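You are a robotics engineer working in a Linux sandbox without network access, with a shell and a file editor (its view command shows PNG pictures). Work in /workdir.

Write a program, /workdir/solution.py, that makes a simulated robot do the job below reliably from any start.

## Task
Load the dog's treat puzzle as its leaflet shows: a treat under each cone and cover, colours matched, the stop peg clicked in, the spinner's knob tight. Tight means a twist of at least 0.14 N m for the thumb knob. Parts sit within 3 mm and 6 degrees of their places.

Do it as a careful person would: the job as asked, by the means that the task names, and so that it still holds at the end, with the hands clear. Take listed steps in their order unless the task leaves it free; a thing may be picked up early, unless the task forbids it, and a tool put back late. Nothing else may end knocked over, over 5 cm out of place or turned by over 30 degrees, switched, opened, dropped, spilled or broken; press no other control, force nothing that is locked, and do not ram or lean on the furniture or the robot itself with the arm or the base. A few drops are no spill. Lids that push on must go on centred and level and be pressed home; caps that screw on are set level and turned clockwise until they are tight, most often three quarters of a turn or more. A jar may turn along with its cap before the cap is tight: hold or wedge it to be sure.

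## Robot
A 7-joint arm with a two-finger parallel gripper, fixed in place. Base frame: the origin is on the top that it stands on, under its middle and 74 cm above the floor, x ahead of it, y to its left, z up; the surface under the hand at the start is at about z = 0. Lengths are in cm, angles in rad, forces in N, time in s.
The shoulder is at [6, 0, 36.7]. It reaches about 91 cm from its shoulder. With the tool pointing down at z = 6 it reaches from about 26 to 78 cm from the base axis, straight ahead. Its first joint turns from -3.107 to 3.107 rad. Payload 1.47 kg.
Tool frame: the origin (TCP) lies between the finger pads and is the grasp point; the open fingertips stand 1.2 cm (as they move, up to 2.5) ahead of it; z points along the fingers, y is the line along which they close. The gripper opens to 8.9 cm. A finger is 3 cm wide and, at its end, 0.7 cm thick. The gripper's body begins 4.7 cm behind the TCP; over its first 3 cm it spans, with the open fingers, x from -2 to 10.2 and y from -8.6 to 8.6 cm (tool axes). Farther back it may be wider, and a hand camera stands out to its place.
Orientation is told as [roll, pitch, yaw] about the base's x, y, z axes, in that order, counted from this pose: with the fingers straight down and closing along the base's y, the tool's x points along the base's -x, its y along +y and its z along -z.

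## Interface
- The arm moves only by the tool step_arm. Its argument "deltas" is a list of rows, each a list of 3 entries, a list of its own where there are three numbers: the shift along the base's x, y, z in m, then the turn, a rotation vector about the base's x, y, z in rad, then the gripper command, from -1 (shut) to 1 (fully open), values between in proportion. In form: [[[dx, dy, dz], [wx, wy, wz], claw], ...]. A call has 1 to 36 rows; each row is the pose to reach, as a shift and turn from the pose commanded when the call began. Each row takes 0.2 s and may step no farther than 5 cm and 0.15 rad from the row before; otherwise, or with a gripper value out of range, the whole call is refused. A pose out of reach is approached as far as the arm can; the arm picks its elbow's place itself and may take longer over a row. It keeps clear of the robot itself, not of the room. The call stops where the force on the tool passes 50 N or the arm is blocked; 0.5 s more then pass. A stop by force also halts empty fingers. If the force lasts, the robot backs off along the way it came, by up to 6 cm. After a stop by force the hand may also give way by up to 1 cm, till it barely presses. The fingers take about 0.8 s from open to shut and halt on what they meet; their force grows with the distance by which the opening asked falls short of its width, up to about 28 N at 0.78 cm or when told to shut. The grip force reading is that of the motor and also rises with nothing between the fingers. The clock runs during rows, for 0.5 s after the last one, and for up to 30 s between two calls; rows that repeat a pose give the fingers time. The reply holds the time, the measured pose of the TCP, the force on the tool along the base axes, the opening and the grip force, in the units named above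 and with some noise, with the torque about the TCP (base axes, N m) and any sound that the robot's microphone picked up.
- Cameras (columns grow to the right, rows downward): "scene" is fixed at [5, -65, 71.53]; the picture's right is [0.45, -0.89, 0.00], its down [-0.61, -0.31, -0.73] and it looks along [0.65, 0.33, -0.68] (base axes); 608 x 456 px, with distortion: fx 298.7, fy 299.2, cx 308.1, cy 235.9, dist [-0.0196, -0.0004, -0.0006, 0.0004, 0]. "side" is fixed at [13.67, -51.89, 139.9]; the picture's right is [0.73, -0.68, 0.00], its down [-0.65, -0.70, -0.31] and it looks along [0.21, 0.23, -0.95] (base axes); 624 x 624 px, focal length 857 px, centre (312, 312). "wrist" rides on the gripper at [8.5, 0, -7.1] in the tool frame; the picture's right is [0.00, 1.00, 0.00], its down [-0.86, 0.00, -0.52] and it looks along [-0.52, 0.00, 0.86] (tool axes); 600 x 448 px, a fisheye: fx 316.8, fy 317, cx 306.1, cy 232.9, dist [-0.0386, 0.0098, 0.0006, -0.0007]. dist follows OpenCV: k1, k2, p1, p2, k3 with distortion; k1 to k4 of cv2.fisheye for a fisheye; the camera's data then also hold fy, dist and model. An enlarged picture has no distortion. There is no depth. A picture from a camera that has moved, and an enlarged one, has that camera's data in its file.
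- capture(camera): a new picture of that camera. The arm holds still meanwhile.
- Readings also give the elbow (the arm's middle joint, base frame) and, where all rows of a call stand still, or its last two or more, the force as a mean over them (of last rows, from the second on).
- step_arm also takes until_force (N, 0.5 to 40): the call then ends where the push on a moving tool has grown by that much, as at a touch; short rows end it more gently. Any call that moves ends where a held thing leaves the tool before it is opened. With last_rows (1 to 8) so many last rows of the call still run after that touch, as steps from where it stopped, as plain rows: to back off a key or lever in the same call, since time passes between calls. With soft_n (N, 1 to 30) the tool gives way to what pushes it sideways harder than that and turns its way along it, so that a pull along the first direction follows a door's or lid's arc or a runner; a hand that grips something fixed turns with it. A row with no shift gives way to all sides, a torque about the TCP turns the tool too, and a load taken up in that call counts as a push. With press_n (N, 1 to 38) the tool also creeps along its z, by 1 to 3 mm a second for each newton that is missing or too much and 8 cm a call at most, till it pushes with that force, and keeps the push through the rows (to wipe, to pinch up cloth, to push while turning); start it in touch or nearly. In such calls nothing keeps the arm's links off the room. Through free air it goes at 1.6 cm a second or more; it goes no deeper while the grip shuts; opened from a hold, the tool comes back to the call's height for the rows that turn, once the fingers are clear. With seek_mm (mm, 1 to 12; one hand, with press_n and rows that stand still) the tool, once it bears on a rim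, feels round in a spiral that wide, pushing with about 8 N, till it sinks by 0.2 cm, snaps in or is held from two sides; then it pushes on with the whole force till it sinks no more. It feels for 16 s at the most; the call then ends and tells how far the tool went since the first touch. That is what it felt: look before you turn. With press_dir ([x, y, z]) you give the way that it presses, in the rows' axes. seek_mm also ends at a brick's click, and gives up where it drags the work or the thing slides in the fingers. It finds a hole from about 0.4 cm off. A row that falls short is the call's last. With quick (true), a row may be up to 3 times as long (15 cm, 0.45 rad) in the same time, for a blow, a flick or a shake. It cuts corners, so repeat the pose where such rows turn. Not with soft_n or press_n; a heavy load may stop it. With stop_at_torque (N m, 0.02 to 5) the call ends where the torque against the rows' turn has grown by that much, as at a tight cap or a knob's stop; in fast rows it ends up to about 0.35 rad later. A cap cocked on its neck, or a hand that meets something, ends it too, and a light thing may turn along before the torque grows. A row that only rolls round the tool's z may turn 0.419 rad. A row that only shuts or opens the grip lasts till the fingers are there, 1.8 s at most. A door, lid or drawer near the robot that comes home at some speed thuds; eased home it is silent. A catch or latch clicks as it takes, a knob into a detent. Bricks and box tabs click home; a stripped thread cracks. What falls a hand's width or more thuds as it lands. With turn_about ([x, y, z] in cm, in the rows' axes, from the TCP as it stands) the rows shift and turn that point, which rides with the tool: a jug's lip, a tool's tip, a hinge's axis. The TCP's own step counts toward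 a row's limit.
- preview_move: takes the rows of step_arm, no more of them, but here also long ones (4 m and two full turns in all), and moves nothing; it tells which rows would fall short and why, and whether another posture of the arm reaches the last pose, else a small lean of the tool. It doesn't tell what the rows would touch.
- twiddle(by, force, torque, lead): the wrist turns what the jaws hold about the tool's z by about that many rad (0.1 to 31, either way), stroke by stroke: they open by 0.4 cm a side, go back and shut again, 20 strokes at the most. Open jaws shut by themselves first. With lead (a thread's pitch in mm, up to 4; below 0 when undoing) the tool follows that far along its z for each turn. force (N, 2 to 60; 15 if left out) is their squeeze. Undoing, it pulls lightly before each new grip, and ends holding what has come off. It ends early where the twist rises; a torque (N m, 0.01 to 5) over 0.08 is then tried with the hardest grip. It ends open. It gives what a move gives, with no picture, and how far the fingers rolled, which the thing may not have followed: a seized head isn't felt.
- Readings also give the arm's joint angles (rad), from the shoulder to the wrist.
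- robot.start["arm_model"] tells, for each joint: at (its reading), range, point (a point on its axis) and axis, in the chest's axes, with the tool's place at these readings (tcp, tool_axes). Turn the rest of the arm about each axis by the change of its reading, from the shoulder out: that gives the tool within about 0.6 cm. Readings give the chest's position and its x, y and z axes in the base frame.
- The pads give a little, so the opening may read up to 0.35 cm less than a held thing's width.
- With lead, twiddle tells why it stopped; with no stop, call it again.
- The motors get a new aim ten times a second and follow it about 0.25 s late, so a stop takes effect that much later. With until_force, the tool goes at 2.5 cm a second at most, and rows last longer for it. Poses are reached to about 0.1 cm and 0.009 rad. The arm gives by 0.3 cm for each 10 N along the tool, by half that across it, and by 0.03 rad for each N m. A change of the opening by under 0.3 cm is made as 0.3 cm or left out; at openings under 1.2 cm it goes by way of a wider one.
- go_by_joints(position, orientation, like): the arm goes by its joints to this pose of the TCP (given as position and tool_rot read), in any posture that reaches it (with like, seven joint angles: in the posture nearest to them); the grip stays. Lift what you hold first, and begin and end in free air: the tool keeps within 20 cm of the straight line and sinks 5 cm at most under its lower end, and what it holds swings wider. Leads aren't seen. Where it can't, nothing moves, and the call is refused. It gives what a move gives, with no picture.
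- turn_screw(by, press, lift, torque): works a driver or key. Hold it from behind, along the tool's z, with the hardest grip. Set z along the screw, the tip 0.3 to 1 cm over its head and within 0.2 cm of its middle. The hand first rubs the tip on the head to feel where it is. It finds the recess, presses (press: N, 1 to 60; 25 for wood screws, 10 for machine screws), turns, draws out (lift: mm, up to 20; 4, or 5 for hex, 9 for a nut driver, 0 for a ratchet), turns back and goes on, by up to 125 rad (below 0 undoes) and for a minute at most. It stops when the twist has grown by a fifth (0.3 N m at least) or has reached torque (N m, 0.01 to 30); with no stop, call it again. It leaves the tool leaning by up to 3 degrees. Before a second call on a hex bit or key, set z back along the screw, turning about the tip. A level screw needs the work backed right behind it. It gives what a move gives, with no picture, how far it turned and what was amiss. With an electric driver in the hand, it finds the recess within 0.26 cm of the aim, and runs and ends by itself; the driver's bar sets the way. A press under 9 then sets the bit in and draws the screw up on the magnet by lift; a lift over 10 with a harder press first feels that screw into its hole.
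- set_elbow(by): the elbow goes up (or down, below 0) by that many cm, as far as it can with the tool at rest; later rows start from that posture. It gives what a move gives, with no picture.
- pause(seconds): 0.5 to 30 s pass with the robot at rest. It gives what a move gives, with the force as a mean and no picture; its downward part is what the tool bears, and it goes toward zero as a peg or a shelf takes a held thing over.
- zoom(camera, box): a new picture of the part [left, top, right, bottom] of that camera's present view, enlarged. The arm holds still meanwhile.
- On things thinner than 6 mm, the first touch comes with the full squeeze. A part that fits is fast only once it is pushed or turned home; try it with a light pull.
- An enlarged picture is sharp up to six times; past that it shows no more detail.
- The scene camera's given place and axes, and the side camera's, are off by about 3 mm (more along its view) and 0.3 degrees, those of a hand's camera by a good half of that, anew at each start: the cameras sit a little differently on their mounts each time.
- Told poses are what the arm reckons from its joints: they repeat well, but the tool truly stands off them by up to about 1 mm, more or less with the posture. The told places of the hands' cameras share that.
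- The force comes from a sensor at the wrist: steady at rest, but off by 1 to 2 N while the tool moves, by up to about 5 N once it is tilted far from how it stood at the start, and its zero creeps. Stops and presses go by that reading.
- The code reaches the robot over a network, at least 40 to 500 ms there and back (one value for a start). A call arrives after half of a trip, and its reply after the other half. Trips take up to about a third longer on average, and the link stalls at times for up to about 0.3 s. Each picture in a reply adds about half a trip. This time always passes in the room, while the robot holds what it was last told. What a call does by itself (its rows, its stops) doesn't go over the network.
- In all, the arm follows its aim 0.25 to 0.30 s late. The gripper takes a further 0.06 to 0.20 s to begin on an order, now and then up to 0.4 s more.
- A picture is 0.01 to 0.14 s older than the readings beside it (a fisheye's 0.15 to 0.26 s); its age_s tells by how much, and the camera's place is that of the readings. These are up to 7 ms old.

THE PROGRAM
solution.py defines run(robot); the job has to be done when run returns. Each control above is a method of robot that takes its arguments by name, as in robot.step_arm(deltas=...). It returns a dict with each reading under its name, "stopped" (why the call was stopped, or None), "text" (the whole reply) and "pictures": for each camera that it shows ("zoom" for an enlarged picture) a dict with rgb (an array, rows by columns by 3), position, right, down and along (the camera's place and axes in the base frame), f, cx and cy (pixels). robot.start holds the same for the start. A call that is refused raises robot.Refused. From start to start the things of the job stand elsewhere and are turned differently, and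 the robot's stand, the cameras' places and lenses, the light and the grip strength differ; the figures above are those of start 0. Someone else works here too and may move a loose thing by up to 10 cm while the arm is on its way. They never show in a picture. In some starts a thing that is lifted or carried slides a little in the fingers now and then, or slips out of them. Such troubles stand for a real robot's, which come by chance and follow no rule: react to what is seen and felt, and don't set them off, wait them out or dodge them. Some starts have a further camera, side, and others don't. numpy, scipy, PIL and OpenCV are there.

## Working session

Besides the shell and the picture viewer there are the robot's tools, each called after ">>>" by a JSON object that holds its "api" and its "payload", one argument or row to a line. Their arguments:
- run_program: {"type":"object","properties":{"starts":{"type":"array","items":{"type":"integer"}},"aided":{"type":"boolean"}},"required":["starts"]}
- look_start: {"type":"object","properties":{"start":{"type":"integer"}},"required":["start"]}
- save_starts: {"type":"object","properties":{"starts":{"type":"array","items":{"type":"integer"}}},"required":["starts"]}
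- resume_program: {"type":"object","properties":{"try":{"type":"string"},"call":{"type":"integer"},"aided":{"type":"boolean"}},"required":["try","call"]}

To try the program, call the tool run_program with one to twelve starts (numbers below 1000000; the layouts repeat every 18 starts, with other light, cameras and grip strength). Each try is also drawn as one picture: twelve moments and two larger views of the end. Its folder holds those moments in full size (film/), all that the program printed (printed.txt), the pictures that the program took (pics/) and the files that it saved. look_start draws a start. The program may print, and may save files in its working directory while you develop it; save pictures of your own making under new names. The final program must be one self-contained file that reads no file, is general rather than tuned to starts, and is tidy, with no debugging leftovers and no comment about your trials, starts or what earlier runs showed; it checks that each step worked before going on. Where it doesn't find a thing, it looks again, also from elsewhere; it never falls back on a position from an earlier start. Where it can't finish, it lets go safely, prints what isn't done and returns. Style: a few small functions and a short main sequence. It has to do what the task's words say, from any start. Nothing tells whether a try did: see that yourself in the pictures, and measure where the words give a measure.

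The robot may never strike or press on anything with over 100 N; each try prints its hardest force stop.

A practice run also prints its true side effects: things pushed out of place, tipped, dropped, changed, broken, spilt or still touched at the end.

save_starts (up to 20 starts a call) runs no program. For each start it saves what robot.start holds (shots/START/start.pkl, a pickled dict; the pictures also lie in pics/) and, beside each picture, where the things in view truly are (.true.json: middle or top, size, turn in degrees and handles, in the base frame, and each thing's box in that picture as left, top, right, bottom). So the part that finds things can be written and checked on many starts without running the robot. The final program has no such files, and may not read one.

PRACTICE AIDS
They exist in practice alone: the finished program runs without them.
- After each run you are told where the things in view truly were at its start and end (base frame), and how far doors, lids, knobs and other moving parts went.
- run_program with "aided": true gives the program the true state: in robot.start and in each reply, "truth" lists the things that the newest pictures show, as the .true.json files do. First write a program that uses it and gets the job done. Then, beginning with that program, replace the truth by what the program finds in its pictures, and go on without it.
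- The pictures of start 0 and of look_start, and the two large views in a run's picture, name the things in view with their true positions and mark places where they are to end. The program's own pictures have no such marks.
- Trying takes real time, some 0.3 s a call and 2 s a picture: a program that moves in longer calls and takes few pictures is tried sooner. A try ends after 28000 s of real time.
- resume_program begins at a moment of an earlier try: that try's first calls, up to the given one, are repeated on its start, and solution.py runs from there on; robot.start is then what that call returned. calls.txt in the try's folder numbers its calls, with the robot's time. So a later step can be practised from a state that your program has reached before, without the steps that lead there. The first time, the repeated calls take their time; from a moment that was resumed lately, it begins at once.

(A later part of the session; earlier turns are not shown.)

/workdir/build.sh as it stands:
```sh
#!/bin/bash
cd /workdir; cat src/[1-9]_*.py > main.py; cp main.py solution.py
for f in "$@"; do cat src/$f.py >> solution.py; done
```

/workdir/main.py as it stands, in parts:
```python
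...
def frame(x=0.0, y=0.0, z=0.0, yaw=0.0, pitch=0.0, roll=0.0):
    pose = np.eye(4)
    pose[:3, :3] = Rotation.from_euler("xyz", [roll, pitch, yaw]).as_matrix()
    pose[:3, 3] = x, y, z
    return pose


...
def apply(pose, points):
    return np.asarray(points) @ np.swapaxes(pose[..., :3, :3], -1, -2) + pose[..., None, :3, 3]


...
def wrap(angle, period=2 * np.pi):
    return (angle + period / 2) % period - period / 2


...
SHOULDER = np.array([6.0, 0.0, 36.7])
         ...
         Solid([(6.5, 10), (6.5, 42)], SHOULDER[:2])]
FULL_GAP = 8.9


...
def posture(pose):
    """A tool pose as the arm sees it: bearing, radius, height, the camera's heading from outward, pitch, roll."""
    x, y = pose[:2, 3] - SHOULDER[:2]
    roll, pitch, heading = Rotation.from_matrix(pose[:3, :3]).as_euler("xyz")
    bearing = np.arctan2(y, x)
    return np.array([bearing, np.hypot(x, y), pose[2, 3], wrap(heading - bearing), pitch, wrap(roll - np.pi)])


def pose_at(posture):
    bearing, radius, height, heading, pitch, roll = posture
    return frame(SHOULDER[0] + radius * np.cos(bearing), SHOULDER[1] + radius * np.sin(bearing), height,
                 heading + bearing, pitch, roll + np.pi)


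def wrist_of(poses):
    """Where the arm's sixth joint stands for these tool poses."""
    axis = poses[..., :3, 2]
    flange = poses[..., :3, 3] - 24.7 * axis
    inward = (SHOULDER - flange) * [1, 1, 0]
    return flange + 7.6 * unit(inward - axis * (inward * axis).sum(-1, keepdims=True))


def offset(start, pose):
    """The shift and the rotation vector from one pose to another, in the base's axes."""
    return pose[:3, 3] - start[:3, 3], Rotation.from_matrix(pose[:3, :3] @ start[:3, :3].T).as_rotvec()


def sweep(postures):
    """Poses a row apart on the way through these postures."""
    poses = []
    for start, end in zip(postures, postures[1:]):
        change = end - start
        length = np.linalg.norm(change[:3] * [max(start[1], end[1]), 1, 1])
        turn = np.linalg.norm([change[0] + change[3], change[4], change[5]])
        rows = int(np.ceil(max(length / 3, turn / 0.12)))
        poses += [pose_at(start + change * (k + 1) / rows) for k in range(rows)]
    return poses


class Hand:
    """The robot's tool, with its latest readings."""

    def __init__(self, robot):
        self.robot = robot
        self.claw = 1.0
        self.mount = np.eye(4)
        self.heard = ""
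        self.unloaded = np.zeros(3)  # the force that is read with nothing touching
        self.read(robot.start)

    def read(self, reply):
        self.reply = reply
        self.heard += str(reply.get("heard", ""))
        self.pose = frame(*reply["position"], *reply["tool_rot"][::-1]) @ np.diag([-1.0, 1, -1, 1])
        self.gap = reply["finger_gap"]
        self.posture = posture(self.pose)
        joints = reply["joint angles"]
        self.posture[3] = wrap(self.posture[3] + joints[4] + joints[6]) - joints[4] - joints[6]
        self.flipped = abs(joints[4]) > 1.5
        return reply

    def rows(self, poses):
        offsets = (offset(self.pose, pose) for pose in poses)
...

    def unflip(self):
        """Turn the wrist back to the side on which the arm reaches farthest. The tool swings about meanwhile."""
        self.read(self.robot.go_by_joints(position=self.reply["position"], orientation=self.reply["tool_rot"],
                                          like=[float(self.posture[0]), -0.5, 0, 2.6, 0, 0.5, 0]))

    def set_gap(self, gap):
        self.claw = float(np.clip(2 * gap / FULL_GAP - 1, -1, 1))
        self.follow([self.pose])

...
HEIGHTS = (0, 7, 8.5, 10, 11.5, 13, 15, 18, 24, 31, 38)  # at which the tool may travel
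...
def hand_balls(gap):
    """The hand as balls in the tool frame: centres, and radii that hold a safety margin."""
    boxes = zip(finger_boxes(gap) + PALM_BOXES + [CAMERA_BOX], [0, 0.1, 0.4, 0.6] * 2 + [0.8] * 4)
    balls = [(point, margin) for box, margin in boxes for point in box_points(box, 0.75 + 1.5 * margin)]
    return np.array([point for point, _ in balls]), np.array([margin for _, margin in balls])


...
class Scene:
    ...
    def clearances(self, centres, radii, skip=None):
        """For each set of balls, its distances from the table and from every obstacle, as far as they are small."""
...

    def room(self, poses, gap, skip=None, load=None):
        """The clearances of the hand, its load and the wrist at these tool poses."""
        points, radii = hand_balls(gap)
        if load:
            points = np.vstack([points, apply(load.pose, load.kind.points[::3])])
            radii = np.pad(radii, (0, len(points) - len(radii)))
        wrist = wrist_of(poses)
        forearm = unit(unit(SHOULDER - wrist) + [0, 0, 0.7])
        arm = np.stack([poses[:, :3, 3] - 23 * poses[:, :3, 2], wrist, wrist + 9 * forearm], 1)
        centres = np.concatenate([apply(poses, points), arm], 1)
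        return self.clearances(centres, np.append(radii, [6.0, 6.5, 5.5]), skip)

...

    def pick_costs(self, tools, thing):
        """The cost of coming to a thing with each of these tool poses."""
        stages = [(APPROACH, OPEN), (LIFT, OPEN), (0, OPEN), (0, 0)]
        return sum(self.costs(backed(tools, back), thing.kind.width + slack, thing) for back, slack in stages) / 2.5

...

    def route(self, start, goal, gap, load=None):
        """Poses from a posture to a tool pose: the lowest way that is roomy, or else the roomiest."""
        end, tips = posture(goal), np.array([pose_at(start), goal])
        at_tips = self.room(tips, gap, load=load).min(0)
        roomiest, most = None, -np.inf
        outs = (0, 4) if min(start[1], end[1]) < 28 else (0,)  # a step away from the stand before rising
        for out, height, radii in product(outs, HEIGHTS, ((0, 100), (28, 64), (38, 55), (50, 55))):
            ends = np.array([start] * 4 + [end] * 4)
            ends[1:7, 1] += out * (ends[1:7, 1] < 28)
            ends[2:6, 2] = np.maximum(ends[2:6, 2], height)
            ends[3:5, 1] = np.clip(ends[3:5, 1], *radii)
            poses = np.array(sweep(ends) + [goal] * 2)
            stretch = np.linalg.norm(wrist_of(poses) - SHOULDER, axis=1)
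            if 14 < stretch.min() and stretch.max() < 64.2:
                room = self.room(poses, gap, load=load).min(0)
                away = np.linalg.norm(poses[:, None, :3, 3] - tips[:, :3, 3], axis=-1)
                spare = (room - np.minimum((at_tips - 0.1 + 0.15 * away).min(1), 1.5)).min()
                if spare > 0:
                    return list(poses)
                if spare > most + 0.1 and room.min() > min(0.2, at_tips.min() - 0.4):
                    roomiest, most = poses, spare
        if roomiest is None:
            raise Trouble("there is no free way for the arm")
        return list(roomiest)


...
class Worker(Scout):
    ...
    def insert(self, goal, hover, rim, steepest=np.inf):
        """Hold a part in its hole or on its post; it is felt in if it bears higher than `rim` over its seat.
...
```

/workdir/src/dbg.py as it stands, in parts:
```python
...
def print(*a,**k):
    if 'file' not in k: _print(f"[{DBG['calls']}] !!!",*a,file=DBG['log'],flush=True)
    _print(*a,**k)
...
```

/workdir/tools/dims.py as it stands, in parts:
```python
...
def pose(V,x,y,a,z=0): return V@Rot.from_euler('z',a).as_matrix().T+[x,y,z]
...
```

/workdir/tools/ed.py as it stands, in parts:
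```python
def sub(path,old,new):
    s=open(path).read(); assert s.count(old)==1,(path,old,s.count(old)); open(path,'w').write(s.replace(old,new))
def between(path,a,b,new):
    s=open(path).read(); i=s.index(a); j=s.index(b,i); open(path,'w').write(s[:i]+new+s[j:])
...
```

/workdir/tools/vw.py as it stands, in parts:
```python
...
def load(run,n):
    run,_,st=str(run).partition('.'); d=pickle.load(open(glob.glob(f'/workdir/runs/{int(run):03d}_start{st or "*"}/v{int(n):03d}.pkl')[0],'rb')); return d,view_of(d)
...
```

```bash
cd /workdir; cat > tools/kin.py <<'E'
import numpy as np, pickle, glob, cv2
M=pickle.load(open(sorted(glob.glob('/workdir/shots/*/start.pkl'))[0],'rb'))['arm_model']
AT=np.array(M['at']); AX=np.array(M['axis']); PT=np.array(M['point'])+[0,0,36.7]; RG=np.array(M['range'])
T0=np.eye(4); T0[:3,:3]=np.array(M['tool_axes']).T; T0[:3,3]=np.array(M['tcp'])+[0,0,36.7]
def fk(q):
    T=np.eye(4); ax=[]; pt=[]
    for a,p,d in zip(AX,PT,np.array(q)-AT):
        ax.append(T[:3,:3]@a); pt.append(T[:3,:3]@p+T[:3,3])
        R=cv2.Rodrigues(a/np.linalg.norm(a)*d)[0]; S=np.eye(4); S[:3,:3]=R; S[:3,3]=p-R@p; T=T@S
    return T@T0,np.array(ax),np.array(pt)
def step(q,goal,lam=0.02,w=np.ones(7),iters=8):
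    q=np.array(q,float)
    for _ in range(iters):
        T,ax,pt=fk(q)
        e=np.r_[(goal[:3,3]-T[:3,3])/100,cv2.Rodrigues(goal[:3,:3]@T[:3,:3].T)[0].ravel()]
        if np.linalg.norm(e)<2e-4: break
        J=np.vstack([np.cross(ax,(T[:3,3]-pt)/100).T,ax.T])*w
        dq=w*(J.T@np.linalg.solve(J@J.T+lam**2*np.eye(6),e))
        q=np.clip(q+dq,RG[:,0],RG[:,1])
    return q
if __name__=='__main__':
    np.set_printoptions(precision=2,suppress=True,linewidth=200)
    for q in ([0]*7,[0,0,0,np.pi/2,0,0,0],[0,-.5,0,2.64,0,.5,0],[0,0,0,2.0,0.5,0.5,0]):
        T,ax,pt=fk(q); print(q); print(T); print(np.c_[ax,pt])
E
python3 tools/kin.py; grep -c FLIPPED runs/03*/log.txt runs/029*/log.txt; grep -c unflip runs/03*/log.txt; ls runs/*/q.txt
```

```text
[0, 0, 0, 0, 0, 0, 0]
[[ -1.     0.    -0.    -4.11]
 [ -0.    -1.     0.    -0.02]
 [ -0.     0.     1.   124.93]
 [  0.     0.     0.     1.  ]]
[[  0.     0.     1.     6.     0.    36.7 ]
 [  0.     1.     0.     6.     0.    36.7 ]
 [ -0.    -0.     1.     6.    -0.    66.  ]
 [  0.     1.    -0.    11.25  -0.    66.  ]
 [ -0.     0.     1.     3.5    0.   100.25]
 [ -0.     1.    -0.     3.5    0.   100.25]
 [ -0.     0.     1.    -4.1   -0.01 109.95]]
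[0, 0, 0, 1.5707963267948966, 0, 0, 0]
[[-0.   -0.    1.   70.18]
 [-0.   -1.   -0.   -0.02]
 [ 1.   -0.    0.   81.36]
 [ 0.    0.    0.    1.  ]]
[[ 0.    0.    1.    6.    0.   36.7 ]
 [ 0.    1.    0.    6.    0.   36.7 ]
 [-0.   -0.    1.    6.   -0.   66.  ]
 [ 0.    1.   -0.   11.25 -0.   66.  ]
 [ 1.   -0.    0.   45.5  -0.   73.75]
 [-0.    1.    0.   45.5  -0.   73.75]
 [ 1.   -0.    0.   55.2  -0.01 81.35]]
[0, -0.5, 0, 2.64, 0, 0.5, 0]
[[ 0.88 -0.    0.48 48.12]
 [-0.   -1.   -0.   -0.02]
 [ 0.48  0.   -0.88 35.02]
 [ 0.    0.    0.    1.  ]]
[[ 0.    0.    1.    6.    0.   36.7 ]
 [ 0.    1.    0.    6.    0.   36.7 ]
 [-0.48 -0.    0.88 -8.04  0.   62.42]
 [ 0.    1.   -0.   -3.44 -0.   64.93]
 [ 0.84 -0.   -0.54 29.58 -0.   53.  ]
 [ 0.    1.    0.   29.58 -0.   53.  ]
 [ 0.48 -0.   -0.88 40.91 -0.01 48.15]]
[0, 0, 0, 2.0, 0.5, 0.5, 0]
[[ 0.76 -0.2   0.62 66.74]
 [-0.42 -0.88  0.23  2.45]
 [ 0.5  -0.44 -0.75 44.15]
 [ 0.    0.    0.    1.  ]]
[[ 0.    0.    1.    6.    0.   36.7 ]
 [ 0.    1.    0.    6.    0.   36.7 ]
 [-0.   -0.    1.    6.   -0.   66.  ]
 [ 0.    1.   -0.   11.25 -0.   66.  ]
 [ 0.91 -0.   -0.42 45.62 -0.   58.79]
 [ 0.2   0.88  0.44 45.62 -0.   58.79]
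 [ 0.62  0.23 -0.75 57.41 -0.98 55.35]]
runs/030_start11/log.txt:4
runs/030_start13/log.txt:2
runs/030_start14/log.txt:2
runs/030_start15/log.txt:1
runs/030_start16/log.txt:0
runs/030_start17/log.txt:7
runs/031_start11/log.txt:0
runs/032_start11/log.txt:1
runs/029_start12/log.txt:0
runs/029_start14/log.txt:0
runs/030_start11/log.txt:4
runs/030_start13/log.txt:2
runs/030_start14/log.txt:2
runs/030_start15/log.txt:1
runs/030_start16/log.txt:0
runs/030_start17/log.txt:6
runs/031_start11/log.txt:0
runs/032_start11/log.txt:1
runs/031_start11/q.txt
runs/032_start11/q.txt
```

```bash
cd /workdir; cat > /tmp/k1.py <<'E'
import sys; sys.path[:0]=['/workdir','/workdir/tools']
from main import *; import kin
np.set_printoptions(precision=2,suppress=True,linewidth=200)
Q=np.loadtxt('/workdir/runs/032_start11/q.txt')
for w,name in ((np.ones(7),'plain'),):
  for a,b in zip(Q,Q[1:]):
    if b[0]==38: continue
    q=a[8:15]
    for k in range(1,13):
        q=kin.step(q,pose_at(a[2:8]+(b[2:8]-a[2:8])*k/12),w=w)
    print(int(b[0]),'real',b[8:15]-a[8:15],'null err',q-b[8:15])
# planar table
print('r:   ',np.arange(15,75,5))
for lean in (0,15,30,-15):
  for z in (3,6,12,20,33):
    row=[]
    for r in np.arange(15,75,5):
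        q=np.array([0,0,0,2.5,0,.5,0])
        q=kin.step(q,pose_at([0,r,z,0,-np.radians(lean),0]),w=np.array([0,1,0,1,0,1,0]),iters=60)
        row.append(q[5] if np.linalg.norm(kin.fk(q)[0][:3,3]-[r+6,0,z])<.2 else np.nan)
    print(lean,z,np.array(row))
E
OMP_NUM_THREADS=1 python3 /tmp/k1.py
```

```text
1 real [0. 0. 0. 0. 0. 0. 0.] null err [-0.    0.   -0.   -0.    0.    0.01 -0.  ]
2 real [-0.04 -0.23  0.13  0.35  0.06 -0.34 -0.5 ] null err [ 0.01  0.   -0.01 -0.   -0.    0.01  0.  ]
3 real [-0.21 -0.12  0.24  0.17  0.52 -0.06 -0.94] null err [ 0.02 -0.   -0.01 -0.    0.01 -0.    0.  ]
4 real [-0.1  -0.05 -0.03  0.08  0.12  0.24 -0.66] null err [-0.    0.   -0.   -0.   -0.    0.01 -0.  ]
5 real [-0.09  0.08 -0.06 -0.03 -0.21  0.31 -0.37] null err [ 0.   -0.   -0.    0.   -0.   -0.    0.01]
6 real [-0.04  0.16  0.02 -0.09 -0.23  0.22 -0.26] null err [ 0.    0.   -0.01 -0.   -0.    0.01 -0.  ]
7 real [-0.32  0.12  0.41 -0.06 -0.37  0.06 -0.03] null err [ 0.02 -0.   -0.02  0.    0.01 -0.    0.01]
8 real [ 0.    0.   -0.   -0.    0.    0.    0.01] null err [-0.03 -0.    0.03  0.   -0.01 -0.    0.01]
10 real [-0.04  0.07  0.06  0.01  0.   -0.09 -0.01] null err [-0.01  0.    0.01 -0.   -0.01  0.    0.01]
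11 real [-0.07  0.14  0.08  0.02 -0.02 -0.16  0.02] null err [ 0.03 -0.   -0.02 -0.    0.01  0.   -0.01]
12 real [0. 0. 0. 0. 0. 0. 0.] null err [ 0. -0.  0.  0. -0. -0.  0.]
13 real [-0.21 -0.09  0.16  0.   -0.13  0.09  0.11] null err [ 0.21 -0.02 -0.17 -0.    0.11  0.02 -0.09]
14 real [ 0.02 -0.11  0.07 -0.13  0.07  0.23  0.06] null err [ 0. -0.  0.  0. -0. -0.  0.]
15 real [ 0.1   0.23  0.01 -0.41 -0.01  0.15  0.15] null err [ 0. -0.  0.  0. -0. -0.  0.]
16 real [ 0.12  0.29  0.   -0.53 -0.03  0.21  0.13] null err [-0.   -0.   -0.01  0.    0.   -0.   -0.  ]
17 real [-0.01  0.08  0.01 -0.13  0.12 -0.05  0.14] null err [ 0.01  0.   -0.01 -0.01  0.    0.01 -0.  ]
18 real [-0.15 -0.22  0.04  0.44  0.31 -0.41  0.04] null err [ 0.01 -0.   -0.    0.    0.   -0.   -0.  ]
19 real [-0.12 -0.15  0.12  0.34  0.47 -0.39 -0.1 ] null err [-0.  0. -0. -0.  0.  0. -0.]
20 real [-0.07 -0.06  0.15  0.16  0.82 -0.25 -0.41] null err [-0.01  0.    0.01  0.    0.01 -0.   -0.01]
21 real [ 0.74 -0.2  -0.6   0.12  0.89  0.17 -0.15] null err [-0.04  0.    0.03 -0.   -0.   -0.01  0.01]
22 real [ 1.75  0.96 -1.24 -0.06  0.09 -0.18  1.64] null err [-0.2  -0.35  0.06 -0.02  0.17 -0.05 -0.63]
23 real [-0.21 -0.11  0.18 -0.37 -0.24 -0.68  0.4 ] null err [ 0.    0.01 -0.05 -0.02  0.23  0.   -0.25]
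24 real [ 0.19 -0.06  0.04  0.21  0.04 -0.08  0.13] null err [ 0.    0.01 -0.02 -0.01  0.06 -0.   -0.07]
25 real [ 0.25 -0.    0.08  0.21  0.08  0.02  0.15] null err [ 0.    0.01 -0.01 -0.01  0.05 -0.   -0.06]
26 real [-0.01 -0.01 -0.    0.   -0.01 -0.   -0.01] null err [-0. -0. -0.  0. -0.  0. -0.]
28 real [-0.    0.05  0.03 -0.02  0.02  0.01  0.03] null err [ 0.01  0.01 -0.    0.    0.01  0.01 -0.01]
29 real [-0.03  0.04  0.08 -0.02 -0.12  0.01  0.19] null err [ 0.01  0.02 -0.04 -0.02  0.15  0.   -0.17]
30 real [-0.02  0.05  0.04 -0.04 -0.   -0.02  0.05] null err [-0.    0.   -0.   -0.01  0.02 -0.01 -0.03]
31 real [0. 0. 0. 0. 0. 0. 0.] null err [-0.01 -0.    0.   -0.01 -0.   -0.01 -0.  ]
32 real [ 0.03 -0.16 -0.09  0.1  -0.08 -0.03 -0.03] null err [-0.01  0.   -0.   -0.01  0.02 -0.01 -0.03]
33 real [-0.36  0.05 -0.04 -0.33 -0.14 -0.05 -0.14] null err [-0.01 -0.01  0.01 -0.01 -0.01 -0.01  0.01]
34 real [-0.08 -0.22 -0.12  0.05 -0.23  0.17 -0.15] null err [-0.   -0.    0.   -0.01  0.03 -0.01 -0.04]
35 real [-0.81 -0.8   0.63 -0.02  0.07 -0.2  -1.03] null err [-0.    0.   -0.01 -0.01  0.03  0.   -0.03]
36 real [-1.02 -0.09  0.77 -0.28  0.78 -0.32 -1.23] null err [ 0.36 -0.01 -0.38  0.   -0.01  0.    0.01]
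37 real [-1.18  0.4   1.54  0.28 -0.75 -0.16  0.72] null err [ 1.8  -0.58 -2.2  -0.08  0.75  0.18 -0.71]
39 real [-0.33  0.01  0.52  0.2  -0.16 -0.18  0.79] null err [-0.   -0.    0.01  0.    0.   -0.    0.  ]
40 real [-0.45  0.04  0.7   0.02 -0.09  0.    0.77] null err [-0.   -0.    0.01 -0.    0.01  0.   -0.  ]
41 real [-0.31  0.01  0.41 -0.05  0.04  0.03  0.29] null err [-0.    0.   -0.    0.    0.01 -0.   -0.  ]
r:    [15 20 25 30 35 40 45 50 55 60 65 70]
0 3 [  nan -0.28 -0.14 -0.03  0.08  0.18  0.28  0.39  0.5   0.62  0.77  0.99]
0 6 [  nan -0.09  0.    0.09  0.17  0.26  0.35  0.45  0.55  0.67  0.81  1.01]
0 12 [ nan  nan 0.34 0.35 0.38 0.44 0.5  0.58 0.67 0.77 0.9  1.09]
0 20 [ nan 0.93 0.77 0.7  0.68 0.69 0.73 0.78 0.85 0.94 1.06 1.25]
0 33 [1.58 1.4  1.26 1.17 1.12 1.1  1.1  1.13 1.18 1.26 1.38  nan]
15 3 [  nan -0.97 -0.73 -0.55 -0.41 -0.29 -0.17 -0.06  0.05  0.17  0.29  0.44]
15 6 [  nan   nan -0.57 -0.42 -0.3  -0.2  -0.1   0.    0.11  0.21  0.33  0.47]
15 12 [  nan   nan   nan -0.09 -0.05  0.01  0.07  0.15  0.23  0.33  0.43  0.56]
15 20 [ nan  nan  nan 0.38 0.32 0.31 0.33 0.37 0.43 0.5  0.59 0.71]
15 33 [1.58 1.31 1.1  0.94 0.84 0.78 0.75 0.75 0.78 0.83 0.9  1.01]
30 3 [  nan   nan -1.4  -1.16 -0.96 -0.8  -0.66 -0.53 -0.41 -0.29 -0.16 -0.03]
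30 6 [  nan   nan -1.3  -1.06 -0.87 -0.72 -0.59 -0.47 -0.35 -0.24 -0.12  0.01]
30 12 [  nan   nan   nan   nan -0.6  -0.5  -0.41 -0.32 -0.22 -0.13 -0.02  0.09]
30 20 [  nan   nan   nan   nan -0.13 -0.14 -0.12 -0.07 -0.01  0.06  0.14  0.24]
30 33 [ nan 1.33 0.98 0.71 0.53 0.42 0.37 0.35 0.37 0.4  0.45 0.53]
-15 3 [0.09 0.21 0.31 0.41 0.5  0.6  0.71 0.82 0.95 1.1  1.39  nan]
-15 6 [0.28 0.35 0.42 0.5  0.58 0.67 0.77 0.87 0.99 1.14 1.4   nan]
-15 12 [0.7  0.66 0.67 0.7  0.75 0.82 0.9  0.99 1.1  1.24 1.48  nan]
-15 20 [1.18 1.05 0.99 0.98 1.   1.04 1.09 1.17 1.26 1.4  1.68  nan]
-15 33 [1.64 1.52 1.45 1.4  1.39 1.4  1.43 1.49 1.59 1.75  nan  nan]
```

```bash
cd /workdir; cp -r src bak/src_032; cat tools/t_route.py tools/t_plan.py tools/lay.py tools/ed.py tools/rs.sh; python3 - <<'E'
import sys,pickle,glob,numpy as np
sys.path.insert(0,'tools'); import kin
for f in sorted(glob.glob('shots/*/start.pkl'))[:60:4]:
    s=pickle.load(open(f,'rb')); T=kin.fk(s['joint angles'])[0]
    print(f,s['chest position'],np.round(T[:3,3]-s['position'],2),s['joint angles'],s['arm_model']['range']==kin.M['range'])
E
```

```text
import sys; sys.path[:0]=['/workdir','/workdir/tools']
from t_plan import *
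for i in map(int,sys.argv[1:] or range(18)):
    s=scene(i); wells=list(WELLS); cur=pose_at([0,42,33,0,-.5,0]); T=[]; R=[]; fails=[]; rows=0
    def go(goal,gap,load=None,tag=''):
        global cur,rows
        t=time.time()
        try:
            p=s.route(posture(cur),goal,gap,load); R.append(s.room(np.array(p),gap,load=load).min()); rows+=len(p)
        except Trouble: fails.append(tag)
        T.append(time.time()-t); cur=goal
    for th in sorted(s.loose,key=lambda t:KINDS.index(t.kind)):
        k=th.kind; steep=1; hover=2.8
        if k is TREAT: w=wells.pop(0); stops=[frame(*w,.9+z) for z in DROPS]
        elif k in COVERS: stops=[frame(*MOUTH,BOARD_TOP)]
        elif k is PEG: stops=[frame(*PEG_HOLE,1.6)]; hover=3.2
        elif k in CONES: stops=[frame(*RINGS[k.colour],2.8)]
        elif k is BONE: stops=[frame(*POST,2.8)]; hover=4.5
        else: stops=[frame(*POST,4.4)]; steep=0
        places=(s.board@np.array(stops)[:,None]@k.turns).reshape(-1,4,4)
        g=s.grasp(th,places,steep)
        if g is None:
            g=s.any_grasp(th); go(backed(g,APPROACH),k.width+OPEN,None,k.name+' app'); s.loose.remove(th); L=Thing(k,inv(g)@th.pose); cur=backed(g,LIFT); r=s.rest(L); go(raised(r,2.5),k.width,L,k.name+' aside'); th.pose=r@L.pose; s.loose.append(th); cur=raised(r,5); g=s.grasp(th,places,steep)
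        go(backed(g,APPROACH),k.width+OPEN,None,k.name+' app'); s.loose.remove(th); L=Thing(k,inv(g)@th.pose); cur=backed(g,LIFT)
        c=s.place_costs(places,inv(L.pose),L); tool=places[c.argmin()]@inv(L.pose); go(raised(tool,hover),k.width,L,k.name+' bring'); cur=raised(tool,5)
        if k in COVERS: stops=[frame(*SLOTS[k.colour],BOARD_TOP)]
        if k is not TREAT: s.fitted.append(Thing(k,stops[-1]))
        v=s.viewpoint((s.board@stops[0])[:3,3],20,k.width+.8,0,0 if k in CONES else .45); go(v,k.width+.8,None,k.name+' look')
    print(i,f'time sum {sum(T):.0f} max {max(T):.1f} rows {rows} room',np.sort(R)[:5],fails,flush=True)
import sys,pickle,time; sys.path[:0]=['/workdir','/workdir/tools']
from main import *; from lay import truth
np.set_printoptions(precision=2,suppress=True,linewidth=170)
K={'liver treat':[TREAT]*5,'sliding cover':COVERS,'stop peg':[PEG],'wooden cone':CONES,'bone spinner':[BONE],'thumb knob':[KNOB]}
def scene(i):
    T=truth(i); s=Scene(); P=lambda t: frame(*t['centre'][:2],0,np.radians(t['yaw']))
    s.board=P([t for t in T if 'board' in t['name']][0]); l=[t for t in T if 'leaflet' in t['name']]
    s.leaflet=P(l[0]) if l else s.board@frame(0,28)
    for n,ks in K.items(): s.loose+=[Thing(k,P(t)) for k,t in zip(ks,[t for t in T if t['name']==n])]
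    s.homes=[t.pose[:3,3] for t in s.loose]; return s
def desc(g): return '--' if g is None else f'{-np.degrees(posture(g)[4]):.0f}/{posture(g)[3]:.1f}'
if __name__=='__main__':
  for i in map(int,sys.argv[1:] or range(18)):
    s=scene(i); out=[]; t0=time.time(); wells=[*SLOTS.values(),*RINGS.values()]
    for th in sorted(s.loose,key=lambda t:KINDS.index(t.kind)):
        k=th.kind; steep=1
        if k is TREAT: w=wells.pop(0); stops=[frame(*w,z) for z in (2.5,2.9,3.4,4,4.7)]
        elif k in COVERS: stops=[frame(*MOUTH,BOARD_TOP)]
        elif k is PEG: stops=[frame(*PEG_HOLE,1.6)]
        elif k in CONES: stops=[frame(*RINGS[k.colour],2.8)]
        elif k is BONE: stops=[frame(*POST,2.8)]
        else: stops=[frame(*POST,4.4)]; steep=0
        places=(s.board@np.array(stops)[:,None]@k.turns).reshape(-1,4,4)
        g=s.grasp(th,places,steep); st=desc(g)
        if g is None:
            g=s.any_grasp(th); st='S'+desc(g)
            if g is not None:
                s.loose.remove(th); L=Thing(k,inv(g)@th.pose); r=s.rest(L); th.pose=r@L.pose; s.loose.append(th); st+=f'>t{np.degrees(tilt_of(th.pose)):.0f}z{th.pose[2,3]:.1f}>'+desc(s.grasp(th,places,steep))
        out.append(k.colour[:3]+':'+st); s.loose.remove(th)
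        if k in COVERS:
            th.pose=s.board@stops[0]; stops=[frame(*SLOTS[k.colour],BOARD_TOP)]; g=s.grasp(th,s.board@stops[0]@k.turns,headings=[np.pi/2]); out[-1]+='|'+desc(g)
        if k is not TREAT: s.fitted.append(Thing(k,stops[-1]))
    print(i,f'{time.time()-t0:.0f}s',*out,flush=True)
import json,pickle,numpy as np
def truth(i):
    d={}
    for j,c in [(j,c) for j in (i,) for c in ('scene','side','wrist')]:
        try: t=json.load(open(f'/workdir/shots/{j}/pics/000_{c}.true.json'))
        except: continue
        for x in t['things']: d[(x['name'],tuple(x['centre']))]=x
    T=list(d.values())
    if not any('leaflet' in t['name'] for t in T):
        L=json.load(open('/workdir/tools/leaflets.json')).get(str(i%18))
        if L: T.append(dict(name='puzzle leaflet',centre=L[:2]+[13.3],yaw=L[2]))
    return T
if __name__=='__main__':
  for i in range(18):
    T=truth(i); s=pickle.load(open(f'/workdir/shots/{i}/start.pkl','rb'))
    b=[t for t in T if t['name']=='puzzle board'][0]
    a=np.radians(b['yaw']); R=np.array([[np.cos(a),np.sin(a)],[-np.sin(a),np.cos(a)]])
    print(i,'n',len(T),'board',b['centre'],b['yaw'],'robot in board',np.round(R@-np.array(b['centre'][:2])),'tcp',s['position'],s['tool_rot'],'chest',s['chest position'], 'sh',s['arm_model']['point'][1])
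    out=[]
    for t in sorted(T,key=lambda t:t['name']):
        if t is b: continue
        p=np.array(t['centre'][:2]); q=R@(p-b['centre'][:2])
        out.append(f"{t['name'].split()[-1]}({q[0]:.0f},{q[1]:.0f},{t['yaw']-b['yaw']:.0f})r{np.hypot(p[0]-6,p[1]):.0f}" if t['name'].split()[-1] in('cover','spinner','leaflet') else f"{t['name'].split()[-1]}({q[0]:.0f},{q[1]:.0f})r{np.hypot(p[0]-6,p[1]):.0f}")
    print('    ',' '.join(out))
def sub(path,old,new):
    s=open(path).read(); assert s.count(old)==1,(path,old,s.count(old)); open(path,'w').write(s.replace(old,new))
def between(path,a,b,new):
    s=open(path).read(); i=s.index(a); j=s.index(b,i); open(path,'w').write(s[:i]+new+s[j:])
S,V,M,P,J,D=['/workdir/src/'+n+'.py' for n in '1_shapes 2_vision 3_motion 4_plan 5_job dbg'.split()]
#!/bin/bash
# rs.sh RUN : compact results
for d in /workdir/runs/*$1*; do echo "== $(basename $d)"; grep -E "RESULT|touch:|!!!|MISSING|False|heard|left the|unflip|limit|blocked|inspect|ASIDE|twist" $d/log.txt | sed -E 's/confirm: //; s/RESULT //; s/ yaw -?0 / /; s/tilt 0 //; s/ t=[0-9.]+//; s/ +/ /g; s/ M \[.*//' | cut -c1-${W:-150} | head -${N:-60}; done
shots/0/start.pkl [0.01, -0.01, 36.69] [-0.03  0.   -0.01] [1.169, -0.557, -0.714, 2.541, -0.405, 1.077, -2.405] True
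shots/12/start.pkl [0.01, -0.01, 36.71] [-0.01 -0.01 -0.01] [-0.826, -0.323, 0.335, 2.299, 0.115, 1.152, 2.588] True
shots/16/start.pkl [0.01, 0.0, 36.69] [-0.    0.02  0.  ] [1.585, -0.667, -1.133, 2.21, -0.618, 1.309, -2.407] True
shots/2/start.pkl [0.03, -0.01, 36.7] [-0.01 -0.01  0.01] [0.199, 0.145, 0.356, 2.122, -0.065, 0.885, -2.548] True
shots/23/start.pkl [-0.02, -0.0, 36.71] [-0.01  0.01 -0.  ] [0.079, 0.115, 0.4, 2.108, -0.056, 0.929, -2.634] True
shots/27/start.pkl [-0.0, 0.01, 36.71] [-0.03  0.03  0.  ] [1.508, -0.56, -1.243, 2.33, -0.6, 1.093, -2.519] True
shots/30/start.pkl [0.01, 0.01, 36.7] [0.02 0.03 0.01] [1.635, -0.637, -1.143, 2.224, -0.602, 1.272, -2.363] True
shots/34/start.pkl [-0.02, 0.01, 36.69] [-0.03  0.01  0.01] [1.456, 0.019, 0.14, 2.103, -0.003, 1.019, -1.545] True
shots/6/start.pkl [-0.0, -0.02, 36.72] [0.04 0.02 0.07] [1.26, -0.559, -0.799, 2.52, -0.449, 1.077, -2.377] True
```

```bash
cd /workdir
cat > /tmp/e.py <<'E'
from ed import *
between(M,'def wrist_of','def sweep','''def offset(start, pose):
    """The shift and the rotation vector from one pose to another, in the base's axes."""
    turn = pose[..., :3, :3] @ np.swapaxes(start[..., :3, :3], -1, -2)
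    return pose[..., :3, 3] - start[..., :3, 3], Rotation.from_matrix(turn).as_rotvec()


def chain(joints):
    """The poses of the seven joints and of the tool, for rows of joint angles."""
    poses = [np.eye(4)]
    for link, axis, angles in zip(LINKS, JOINT_AXES, joints.T):
        step = np.tile(link, (len(angles), 1, 1))
        step[:, :3, :3] = Rotation.from_rotvec(np.outer(angles, axis)).as_matrix()
        poses.append(poses[-1] @ step)
    return np.stack(poses[1:] + [poses[-1] @ TOOL_LINK], 1)


def drawn_to(joints, tools, rounds):
    """The joint angles that these turn into as the tool goes to these poses: the arm moves as little as it can."""
    for _ in range(rounds):
        links = chain(joints)
        axes = (links[:, :7, :3, :3] @ JOINT_AXES[:, :, None])[..., 0]
        effects = np.concatenate([np.cross(axes, links[:, 7:, :3, 3] - links[:, :7, :3, 3]) / 100, axes], -1)
        shift, turn = offset(links[:, 7], tools)
        wanted = np.hstack([shift / 100, turn])[..., None]
        steps = (effects @ np.linalg.solve(effects.swapaxes(1, 2) @ effects + 2e-4 * np.eye(6), wanted))[..., 0]
        joints = joints + steps / np.maximum(2 * abs(steps).max(1, keepdims=True), 1)
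    return joints


def easy_joints(tools):
    """Joint angles for these tool poses with the elbow up and the wrist as straight as may be."""
    seeds = [[bearing, 0.3, 0, 2.2, 0, 0.5 + pitch * np.cos(heading), -heading]
             for bearing, _, _, heading, pitch, _ in map(posture, tools)]
    return drawn_to(np.array(seeds), tools, 8)


def trace(joints, ways):
    """The joint angles along several ways that begin at these angles."""
    path = [np.tile(joints, (len(ways), 1))]
    for row in range(max(map(len, ways))):
        path.append(drawn_to(path[-1], np.array([way[min(row, len(way) - 1)] for way in ways]), 2))
    return [angles[1:len(way) + 1] for way, angles in zip(ways, np.swapaxes(path, 0, 1))]


def leeway(joints, tools):
    """How far these angles are from the joints' ends; 0 where they don't give these tool poses."""
    shift, turn = offset(chain(joints)[:, 7], tools)
    reached = np.linalg.norm(shift, axis=1) + 10 * np.linalg.norm(turn, axis=1) < 0.5
    return reached * np.minimum(joints - JOINT_ENDS[0], JOINT_ENDS[1] - joints).min(1)


''')
sub(M,'''        joints = reply["joint angles"]
        self.posture[3] = wrap(self.posture[3] + joints[4] + joints[6]) - joints[4] - joints[6]
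        self.flipped = abs(joints[4]) > 1.5
''','''        self.joints = np.array(reply["joint angles"])
        wound = self.joints[4] + self.joints[6]
        self.posture[3] = wrap(self.posture[3] + wound) - wound
''')
between(M,'    def unflip','    def set_gap','''    def swing(self, pose, joints):
        """Go to a pose by the joints. The tool swings about meanwhile."""
        angles = Rotation.from_matrix(pose[:3, :3] * [-1, 1, -1]).as_euler("xyz")
        self.read(self.robot.go_by_joints(position=pose[:3, 3].tolist(), orientation=angles.tolist(), like=joints.tolist()))

''')
sub(S,'''FULL_GAP = 8.9
''','''LINKS = [frame(*SHOULDER), frame(), frame(0, 0, 29.3), frame(5.25), frame(-7.75, 0, 34.25), frame(), frame(-7.6, 0, 9.7)]
TOOL_LINK = frame(0, 0, 15, np.pi)
JOINT_AXES = np.eye(3)[[2, 1, 2, 1, 2, 1, 2]]
JOINT_ENDS = np.array([[-3.05, -2.0, -3.05, 0.6, -3.05, -1.65, -3.05], [3.05, 2.05, 3.05, 3.25, 3.05, 3.1, 3.05]])
FULL_GAP = 8.9
''')
between(P,'    def room(','    def pick_costs','''    def room(self, poses, joints, gap, skip=None, load=None):
        """The clearances of the hand, its load and the forearm at these tool poses and joint angles."""
        points, radii = hand_balls(gap)
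        if load:
            points = np.vstack([points, apply(load.pose, load.kind.points[::3])])
            radii = np.pad(radii, (0, len(points) - len(radii)))
        links = chain(joints)
        arm = [apply(poses, [[0, 0, -23]]), apply(links[:, 4], [[0, 0, -back] for back in (0, 9, 18)]), links[:, 3:4, :3, 3]]
        return self.clearances(np.concatenate([apply(poses, points), *arm], 1), np.append(radii, [6, 6.5, 5.5, 6, 8]), skip)

    def costs(self, poses, gap, skip=None, least=0.1):
        """How awkward each tool pose is; infinite where it is out of reach or nearer than `least` to something."""
        poses = np.array(poses)
        joints = easy_joints(poses)
        play = leeway(joints, poses)
        costs = joints[:, 4:] ** 2 @ [0.3, 0, 0.15] + 1.5 * np.maximum(-joints[:, 5], 0) + 12 * np.maximum(0.5 - play, 0) ** 2
        reached = play > 0.22
        costs[~reached] = np.inf
        if reached.any():
            room = self.room(poses[reached], joints[reached], gap, skip)
            costs[reached] += np.where(room.min(0) < least, np.inf, (np.maximum(1.3 - room[1:], 0) ** 2).sum(0))
        return costs

''')
s=open(P).read(); s=s[:s.index('    def route(')]+'''    def route(self, hand, goal, load=None):
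        """Poses from the hand to a tool pose, or None: of the ways on which no joint comes to its end, the lowest
        that is roomy, or else the roomiest."""
        start, end, tips = hand.posture, posture(goal), np.array([hand.pose, goal])
        outs = (0, 4) if min(start[1], end[1]) < 28 else (0,)  # a step away from the stand before rising
        ways = []
        for out, height, radii in product(outs, HEIGHTS, ((0, 100), (28, 64), (38, 55), (50, 55))):
            ends = np.array([start] * 4 + [end] * 4)
            ends[1:7, 1] += out * (ends[1:7, 1] < 28)
            ends[2:6, 2] = np.maximum(ends[2:6, 2], height)
            ends[3:5, 1] = np.clip(ends[3:5, 1], *radii)
            ways.append(np.array(sweep(ends) + [goal] * 2))
        least = min(0.12, leeway(hand.joints[None], tips[:1])[0] - 0.02)
        roomiest, most = None, -np.inf
        for poses, joints in zip(ways, trace(hand.joints, ways)):
            if leeway(joints, poses).min() > max(least, 0):
                room = self.room(poses, joints, hand.gap, load=load).min(0)
                at_tips = self.room(tips, np.array([hand.joints, joints[-1]]), hand.gap, load=load).min(0)
                away = np.linalg.norm(poses[:, None, :3, 3] - tips[:, :3, 3], axis=-1)
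                spare = (room - np.minimum((at_tips - 0.1 + 0.15 * away).min(1), 1.5)).min()
                if spare > 0:
                    return list(poses)
                if spare > most + 0.1 and room.min() > min(0.2, at_tips.min() - 0.4):
                    roomiest, most = list(poses), spare
        return roomiest
'''
open(P,'w').write(s)
E
PYTHONPATH=tools python3 /tmp/e.py; ./build.sh; cat > /tmp/k2.py <<'E'
import sys; sys.path[:0]=['/workdir','/workdir/tools']
from main import *; import kin,time
np.set_printoptions(precision=2,suppress=True,linewidth=200)
q=np.random.uniform(-1,1,(3,7)); print(abs(chain(q)[:,7]-[kin.fk(x)[0] for x in q]).max())
for r,z in ((15,3),(20,3),(30,5),(45,5),(60,5),(70,3),(80,3),(30,15),(42,35)):
  print('r',r,'z',z)
  for lean in (-30,0,30,56):
    P=np.array([pose_at([0,r,z,h,-np.radians(lean),0]) for h in (0,.5,1,1.6,2.2,2.7)])
    q=easy_joints(P); l=leeway(q,P)
    print('   ',lean,' | '.join(f'{x[2]:5.2f}{x[4]:6.2f}{x[5]:6.2f}{x[6]:6.2f}' if p>.22 else f'{"--" if p==0 else "lim %.2f"%p:23}' for x,p in zip(q,l)))
t=time.time(); easy_joints(np.array([P[0]]*24)); print(time.time()-t)
E
OMP_NUM_THREADS=1 python3 /tmp/k2.py
```

```text
0.02587633665322464
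r 15 z 3
    -30 -0.00 -0.00  0.48  0.00 | -0.04 -0.37  0.47  0.01 | -0.08 -0.82  0.45  0.08 | -0.16 -1.43  0.45  0.22 | lim 0.05                | lim 0.11               
    0 lim 0.03                | lim 0.03                | lim 0.03                | lim 0.03                | lim 0.03                | lim 0.03               
    30 lim -0.34               | lim 0.09                | lim -0.12               | lim -0.30               | lim -0.16               | lim -0.10              
    56 lim -0.86               | lim -0.25               | --                      | lim -0.23               | lim -0.14               | lim -0.10              
r 20 z 3
    -30 -0.00 -0.00  0.59  0.00 | -0.04 -0.32  0.56 -0.06 | -0.11 -0.70  0.51 -0.07 | -0.29 -1.31  0.42  0.03 | lim 0.13                | lim 0.13               
    0 lim 0.16                | lim 0.16                | lim 0.16                | lim 0.16                | lim 0.16                | lim 0.16               
    30 lim -0.04               | lim 0.13                | lim 0.17                | lim -0.10               | lim -0.02               | lim -0.04              
    56 lim -0.70               | lim -0.07               | --                      | lim -0.11               | lim -0.06               | lim -0.06              
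r 30 z 5
    -30 -0.00 -0.00  0.83  0.00 | -0.04 -0.25  0.79 -0.17 | -0.11 -0.52  0.68 -0.32 | -0.36 -0.98  0.47 -0.40 | -1.06 -0.52 -0.28 -1.13 | -0.39  0.24 -0.83 -2.39
    0 -0.00 -0.00  0.05  0.00 | -0.00 -0.00  0.05 -0.50 | -0.00 -0.00  0.05 -1.00 |  0.00 -0.00  0.05 -1.60 |  0.00  0.00  0.05 -2.20 |  0.00  0.00  0.05 -2.70
    30 -0.00  0.00 -1.09  0.00 |  0.43 -0.27 -0.77 -0.83 |  1.12  0.81 -0.23 -2.29 |  0.32  0.93  0.49 -2.74 | lim 0.21                | lim 0.06               
    56 lim -0.32               | -0.03 -0.93 -1.40 -0.75 |  0.76 -0.54  0.11 -1.77 | lim 0.13                | lim 0.10                | lim 0.01               
r 45 z 5
    -30 -0.00 -0.00  1.14  0.00 | -0.02 -0.21  1.08 -0.26 | -0.09 -0.41  0.91 -0.52 | -0.33 -0.64  0.56 -0.80 | -0.81 -0.58 -0.02 -1.29 | -0.59 -0.03 -0.45 -2.33
    0 -0.00 -0.00  0.33  0.00 | -0.00 -0.00  0.33 -0.50 | -0.00 -0.00  0.33 -1.00 |  0.00 -0.00  0.33 -1.60 |  0.00  0.00  0.33 -2.20 |  0.00  0.00  0.33 -2.70
    30 -0.00  0.00 -0.61  0.00 |  0.65  0.05 -0.41 -0.92 |  0.78  0.65  0.04 -1.95 |  0.30  0.62  0.60 -2.37 |  0.08  0.39  0.94 -2.66 | lim 0.14               
    56 -0.00  0.00 -1.42  0.00 |  0.19 -0.79 -1.06 -0.43 |  0.94 -0.24  0.09 -1.70 |  0.32  0.75  1.02 -2.61 |  0.08  0.48  1.49 -2.73 | lim 0.14               
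r 60 z 5
    -30 --                      | lim -0.05               | -0.09 -0.32  1.28 -0.70 | -0.24 -0.46  0.81 -1.07 | -0.49 -0.43  0.27 -1.55 | -0.45 -0.16 -0.12 -2.31
    0 -0.00 -0.00  0.65  0.00 | -0.00 -0.00  0.65 -0.50 | -0.00 -0.00  0.65 -1.00 |  0.00 -0.00  0.65 -1.60 | -0.00  0.00  0.65 -2.20 |  0.00  0.00  0.65 -2.70
    30 -0.00 -0.00 -0.26  0.00 |  0.49  0.18 -0.09 -0.93 |  0.47  0.45  0.32 -1.65 |  0.22  0.45  0.86 -2.11 |  0.08  0.30  1.32 -2.47 | lim -0.19              
    56 -0.00  0.00 -0.99  0.00 |  0.37 -0.84 -0.68 -0.22 |  0.99 -0.08  0.25 -1.67 |  0.34  0.63  1.21 -2.30 | --                      | --                     
r 70 z 3
    -30 --                      | --                      | --                      | lim 0.08                | -0.35 -0.34  0.49 -1.69 | -0.32 -0.17  0.10 -2.34
    0 -0.00 -0.00  0.99  0.00 | -0.00 -0.00  0.99 -0.50 | -0.00  0.00  0.99 -1.00 |  0.00 -0.00  0.99 -1.60 | -0.00  0.00  0.99 -2.20 |  0.00  0.00  0.99 -2.70
    30 -0.00 -0.00 -0.03  0.00 |  0.35  0.18  0.14 -0.88 |  0.34  0.35  0.55 -1.50 | lim -0.16               | --                      | --                     
    56 -0.00  0.00 -0.73  0.00 |  0.65 -1.06 -0.30 -0.18 |  0.98 -0.03  0.45 -1.67 | --                      | --                      | --                     
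r 80 z 3
    -30 --                      | --                      | --                      | --                      | --                      | lim 0.11               
    0 --                      | --                      | --                      | --                      | --                      | --                     
    30 -0.00  0.00  0.35  0.00 | lim 0.05                | --                      | --                      | --                      | --                     
    56 -0.00  0.00 -0.38 -0.00 | lim 0.19                | --                      | --                      | --                      | --                     
r 30 z 15
    -30 -0.00 -0.00  1.10  0.00 | -0.02 -0.21  1.07 -0.23 | -0.07 -0.43  0.97 -0.45 | -0.16 -0.78  0.78 -0.68 | -0.38 -1.29  0.57 -0.88 | lim -0.27              
    0 -0.00 -0.00  0.48  0.00 | -0.00 -0.00  0.48 -0.50 | -0.00 -0.00  0.48 -1.00 |  0.00  0.00  0.48 -1.60 | -0.00  0.00  0.48 -2.20 | -0.00  0.00  0.48 -2.70
    30 lim 0.04                | lim 0.18                |  0.34  1.23  0.59 -2.28 |  0.15  0.74  0.80 -2.49 |  0.06  0.40  0.98 -2.72 | lim 0.11               
    56 lim -0.19               | lim 0.20                |  1.27 -0.13  0.29 -1.82 |  0.12  0.83  1.19 -2.78 | lim 0.18                | lim 0.04               
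r 42 z 35
    -30 -0.00 -0.00  1.78  0.00 |  0.00 -0.19  1.72 -0.37 | -0.04 -0.36  1.56 -0.72 | -0.12 -0.54  1.29 -1.13 | -0.31 -0.73  0.99 -1.56 | -0.23 -0.62  0.66 -2.17
    0 -0.00 -0.00  1.15  0.00 | -0.00 -0.00  1.15 -0.50 | -0.00 -0.00  1.15 -1.00 | -0.00  0.00  1.15 -1.60 |  0.00  0.00  1.15 -2.20 |  0.00  0.00  1.15 -2.70
    30 -0.00 -0.00  0.47  0.00 |  0.26  0.66  0.71 -1.06 |  0.29  0.71  1.02 -1.62 |  0.11  0.53  1.32 -2.06 |  0.03  0.34  1.58 -2.46 | -0.00  0.17  1.73 -2.82
    56  0.00  0.00 -0.32 -0.00 |  0.32 -1.62 -0.86  0.86 |  2.08  0.57  0.67 -1.69 |  0.08  0.82  1.58 -2.30 | -0.02  0.55  1.96 -2.54 | -0.03  0.30  2.22 -2.82
0.003072977066040039
```

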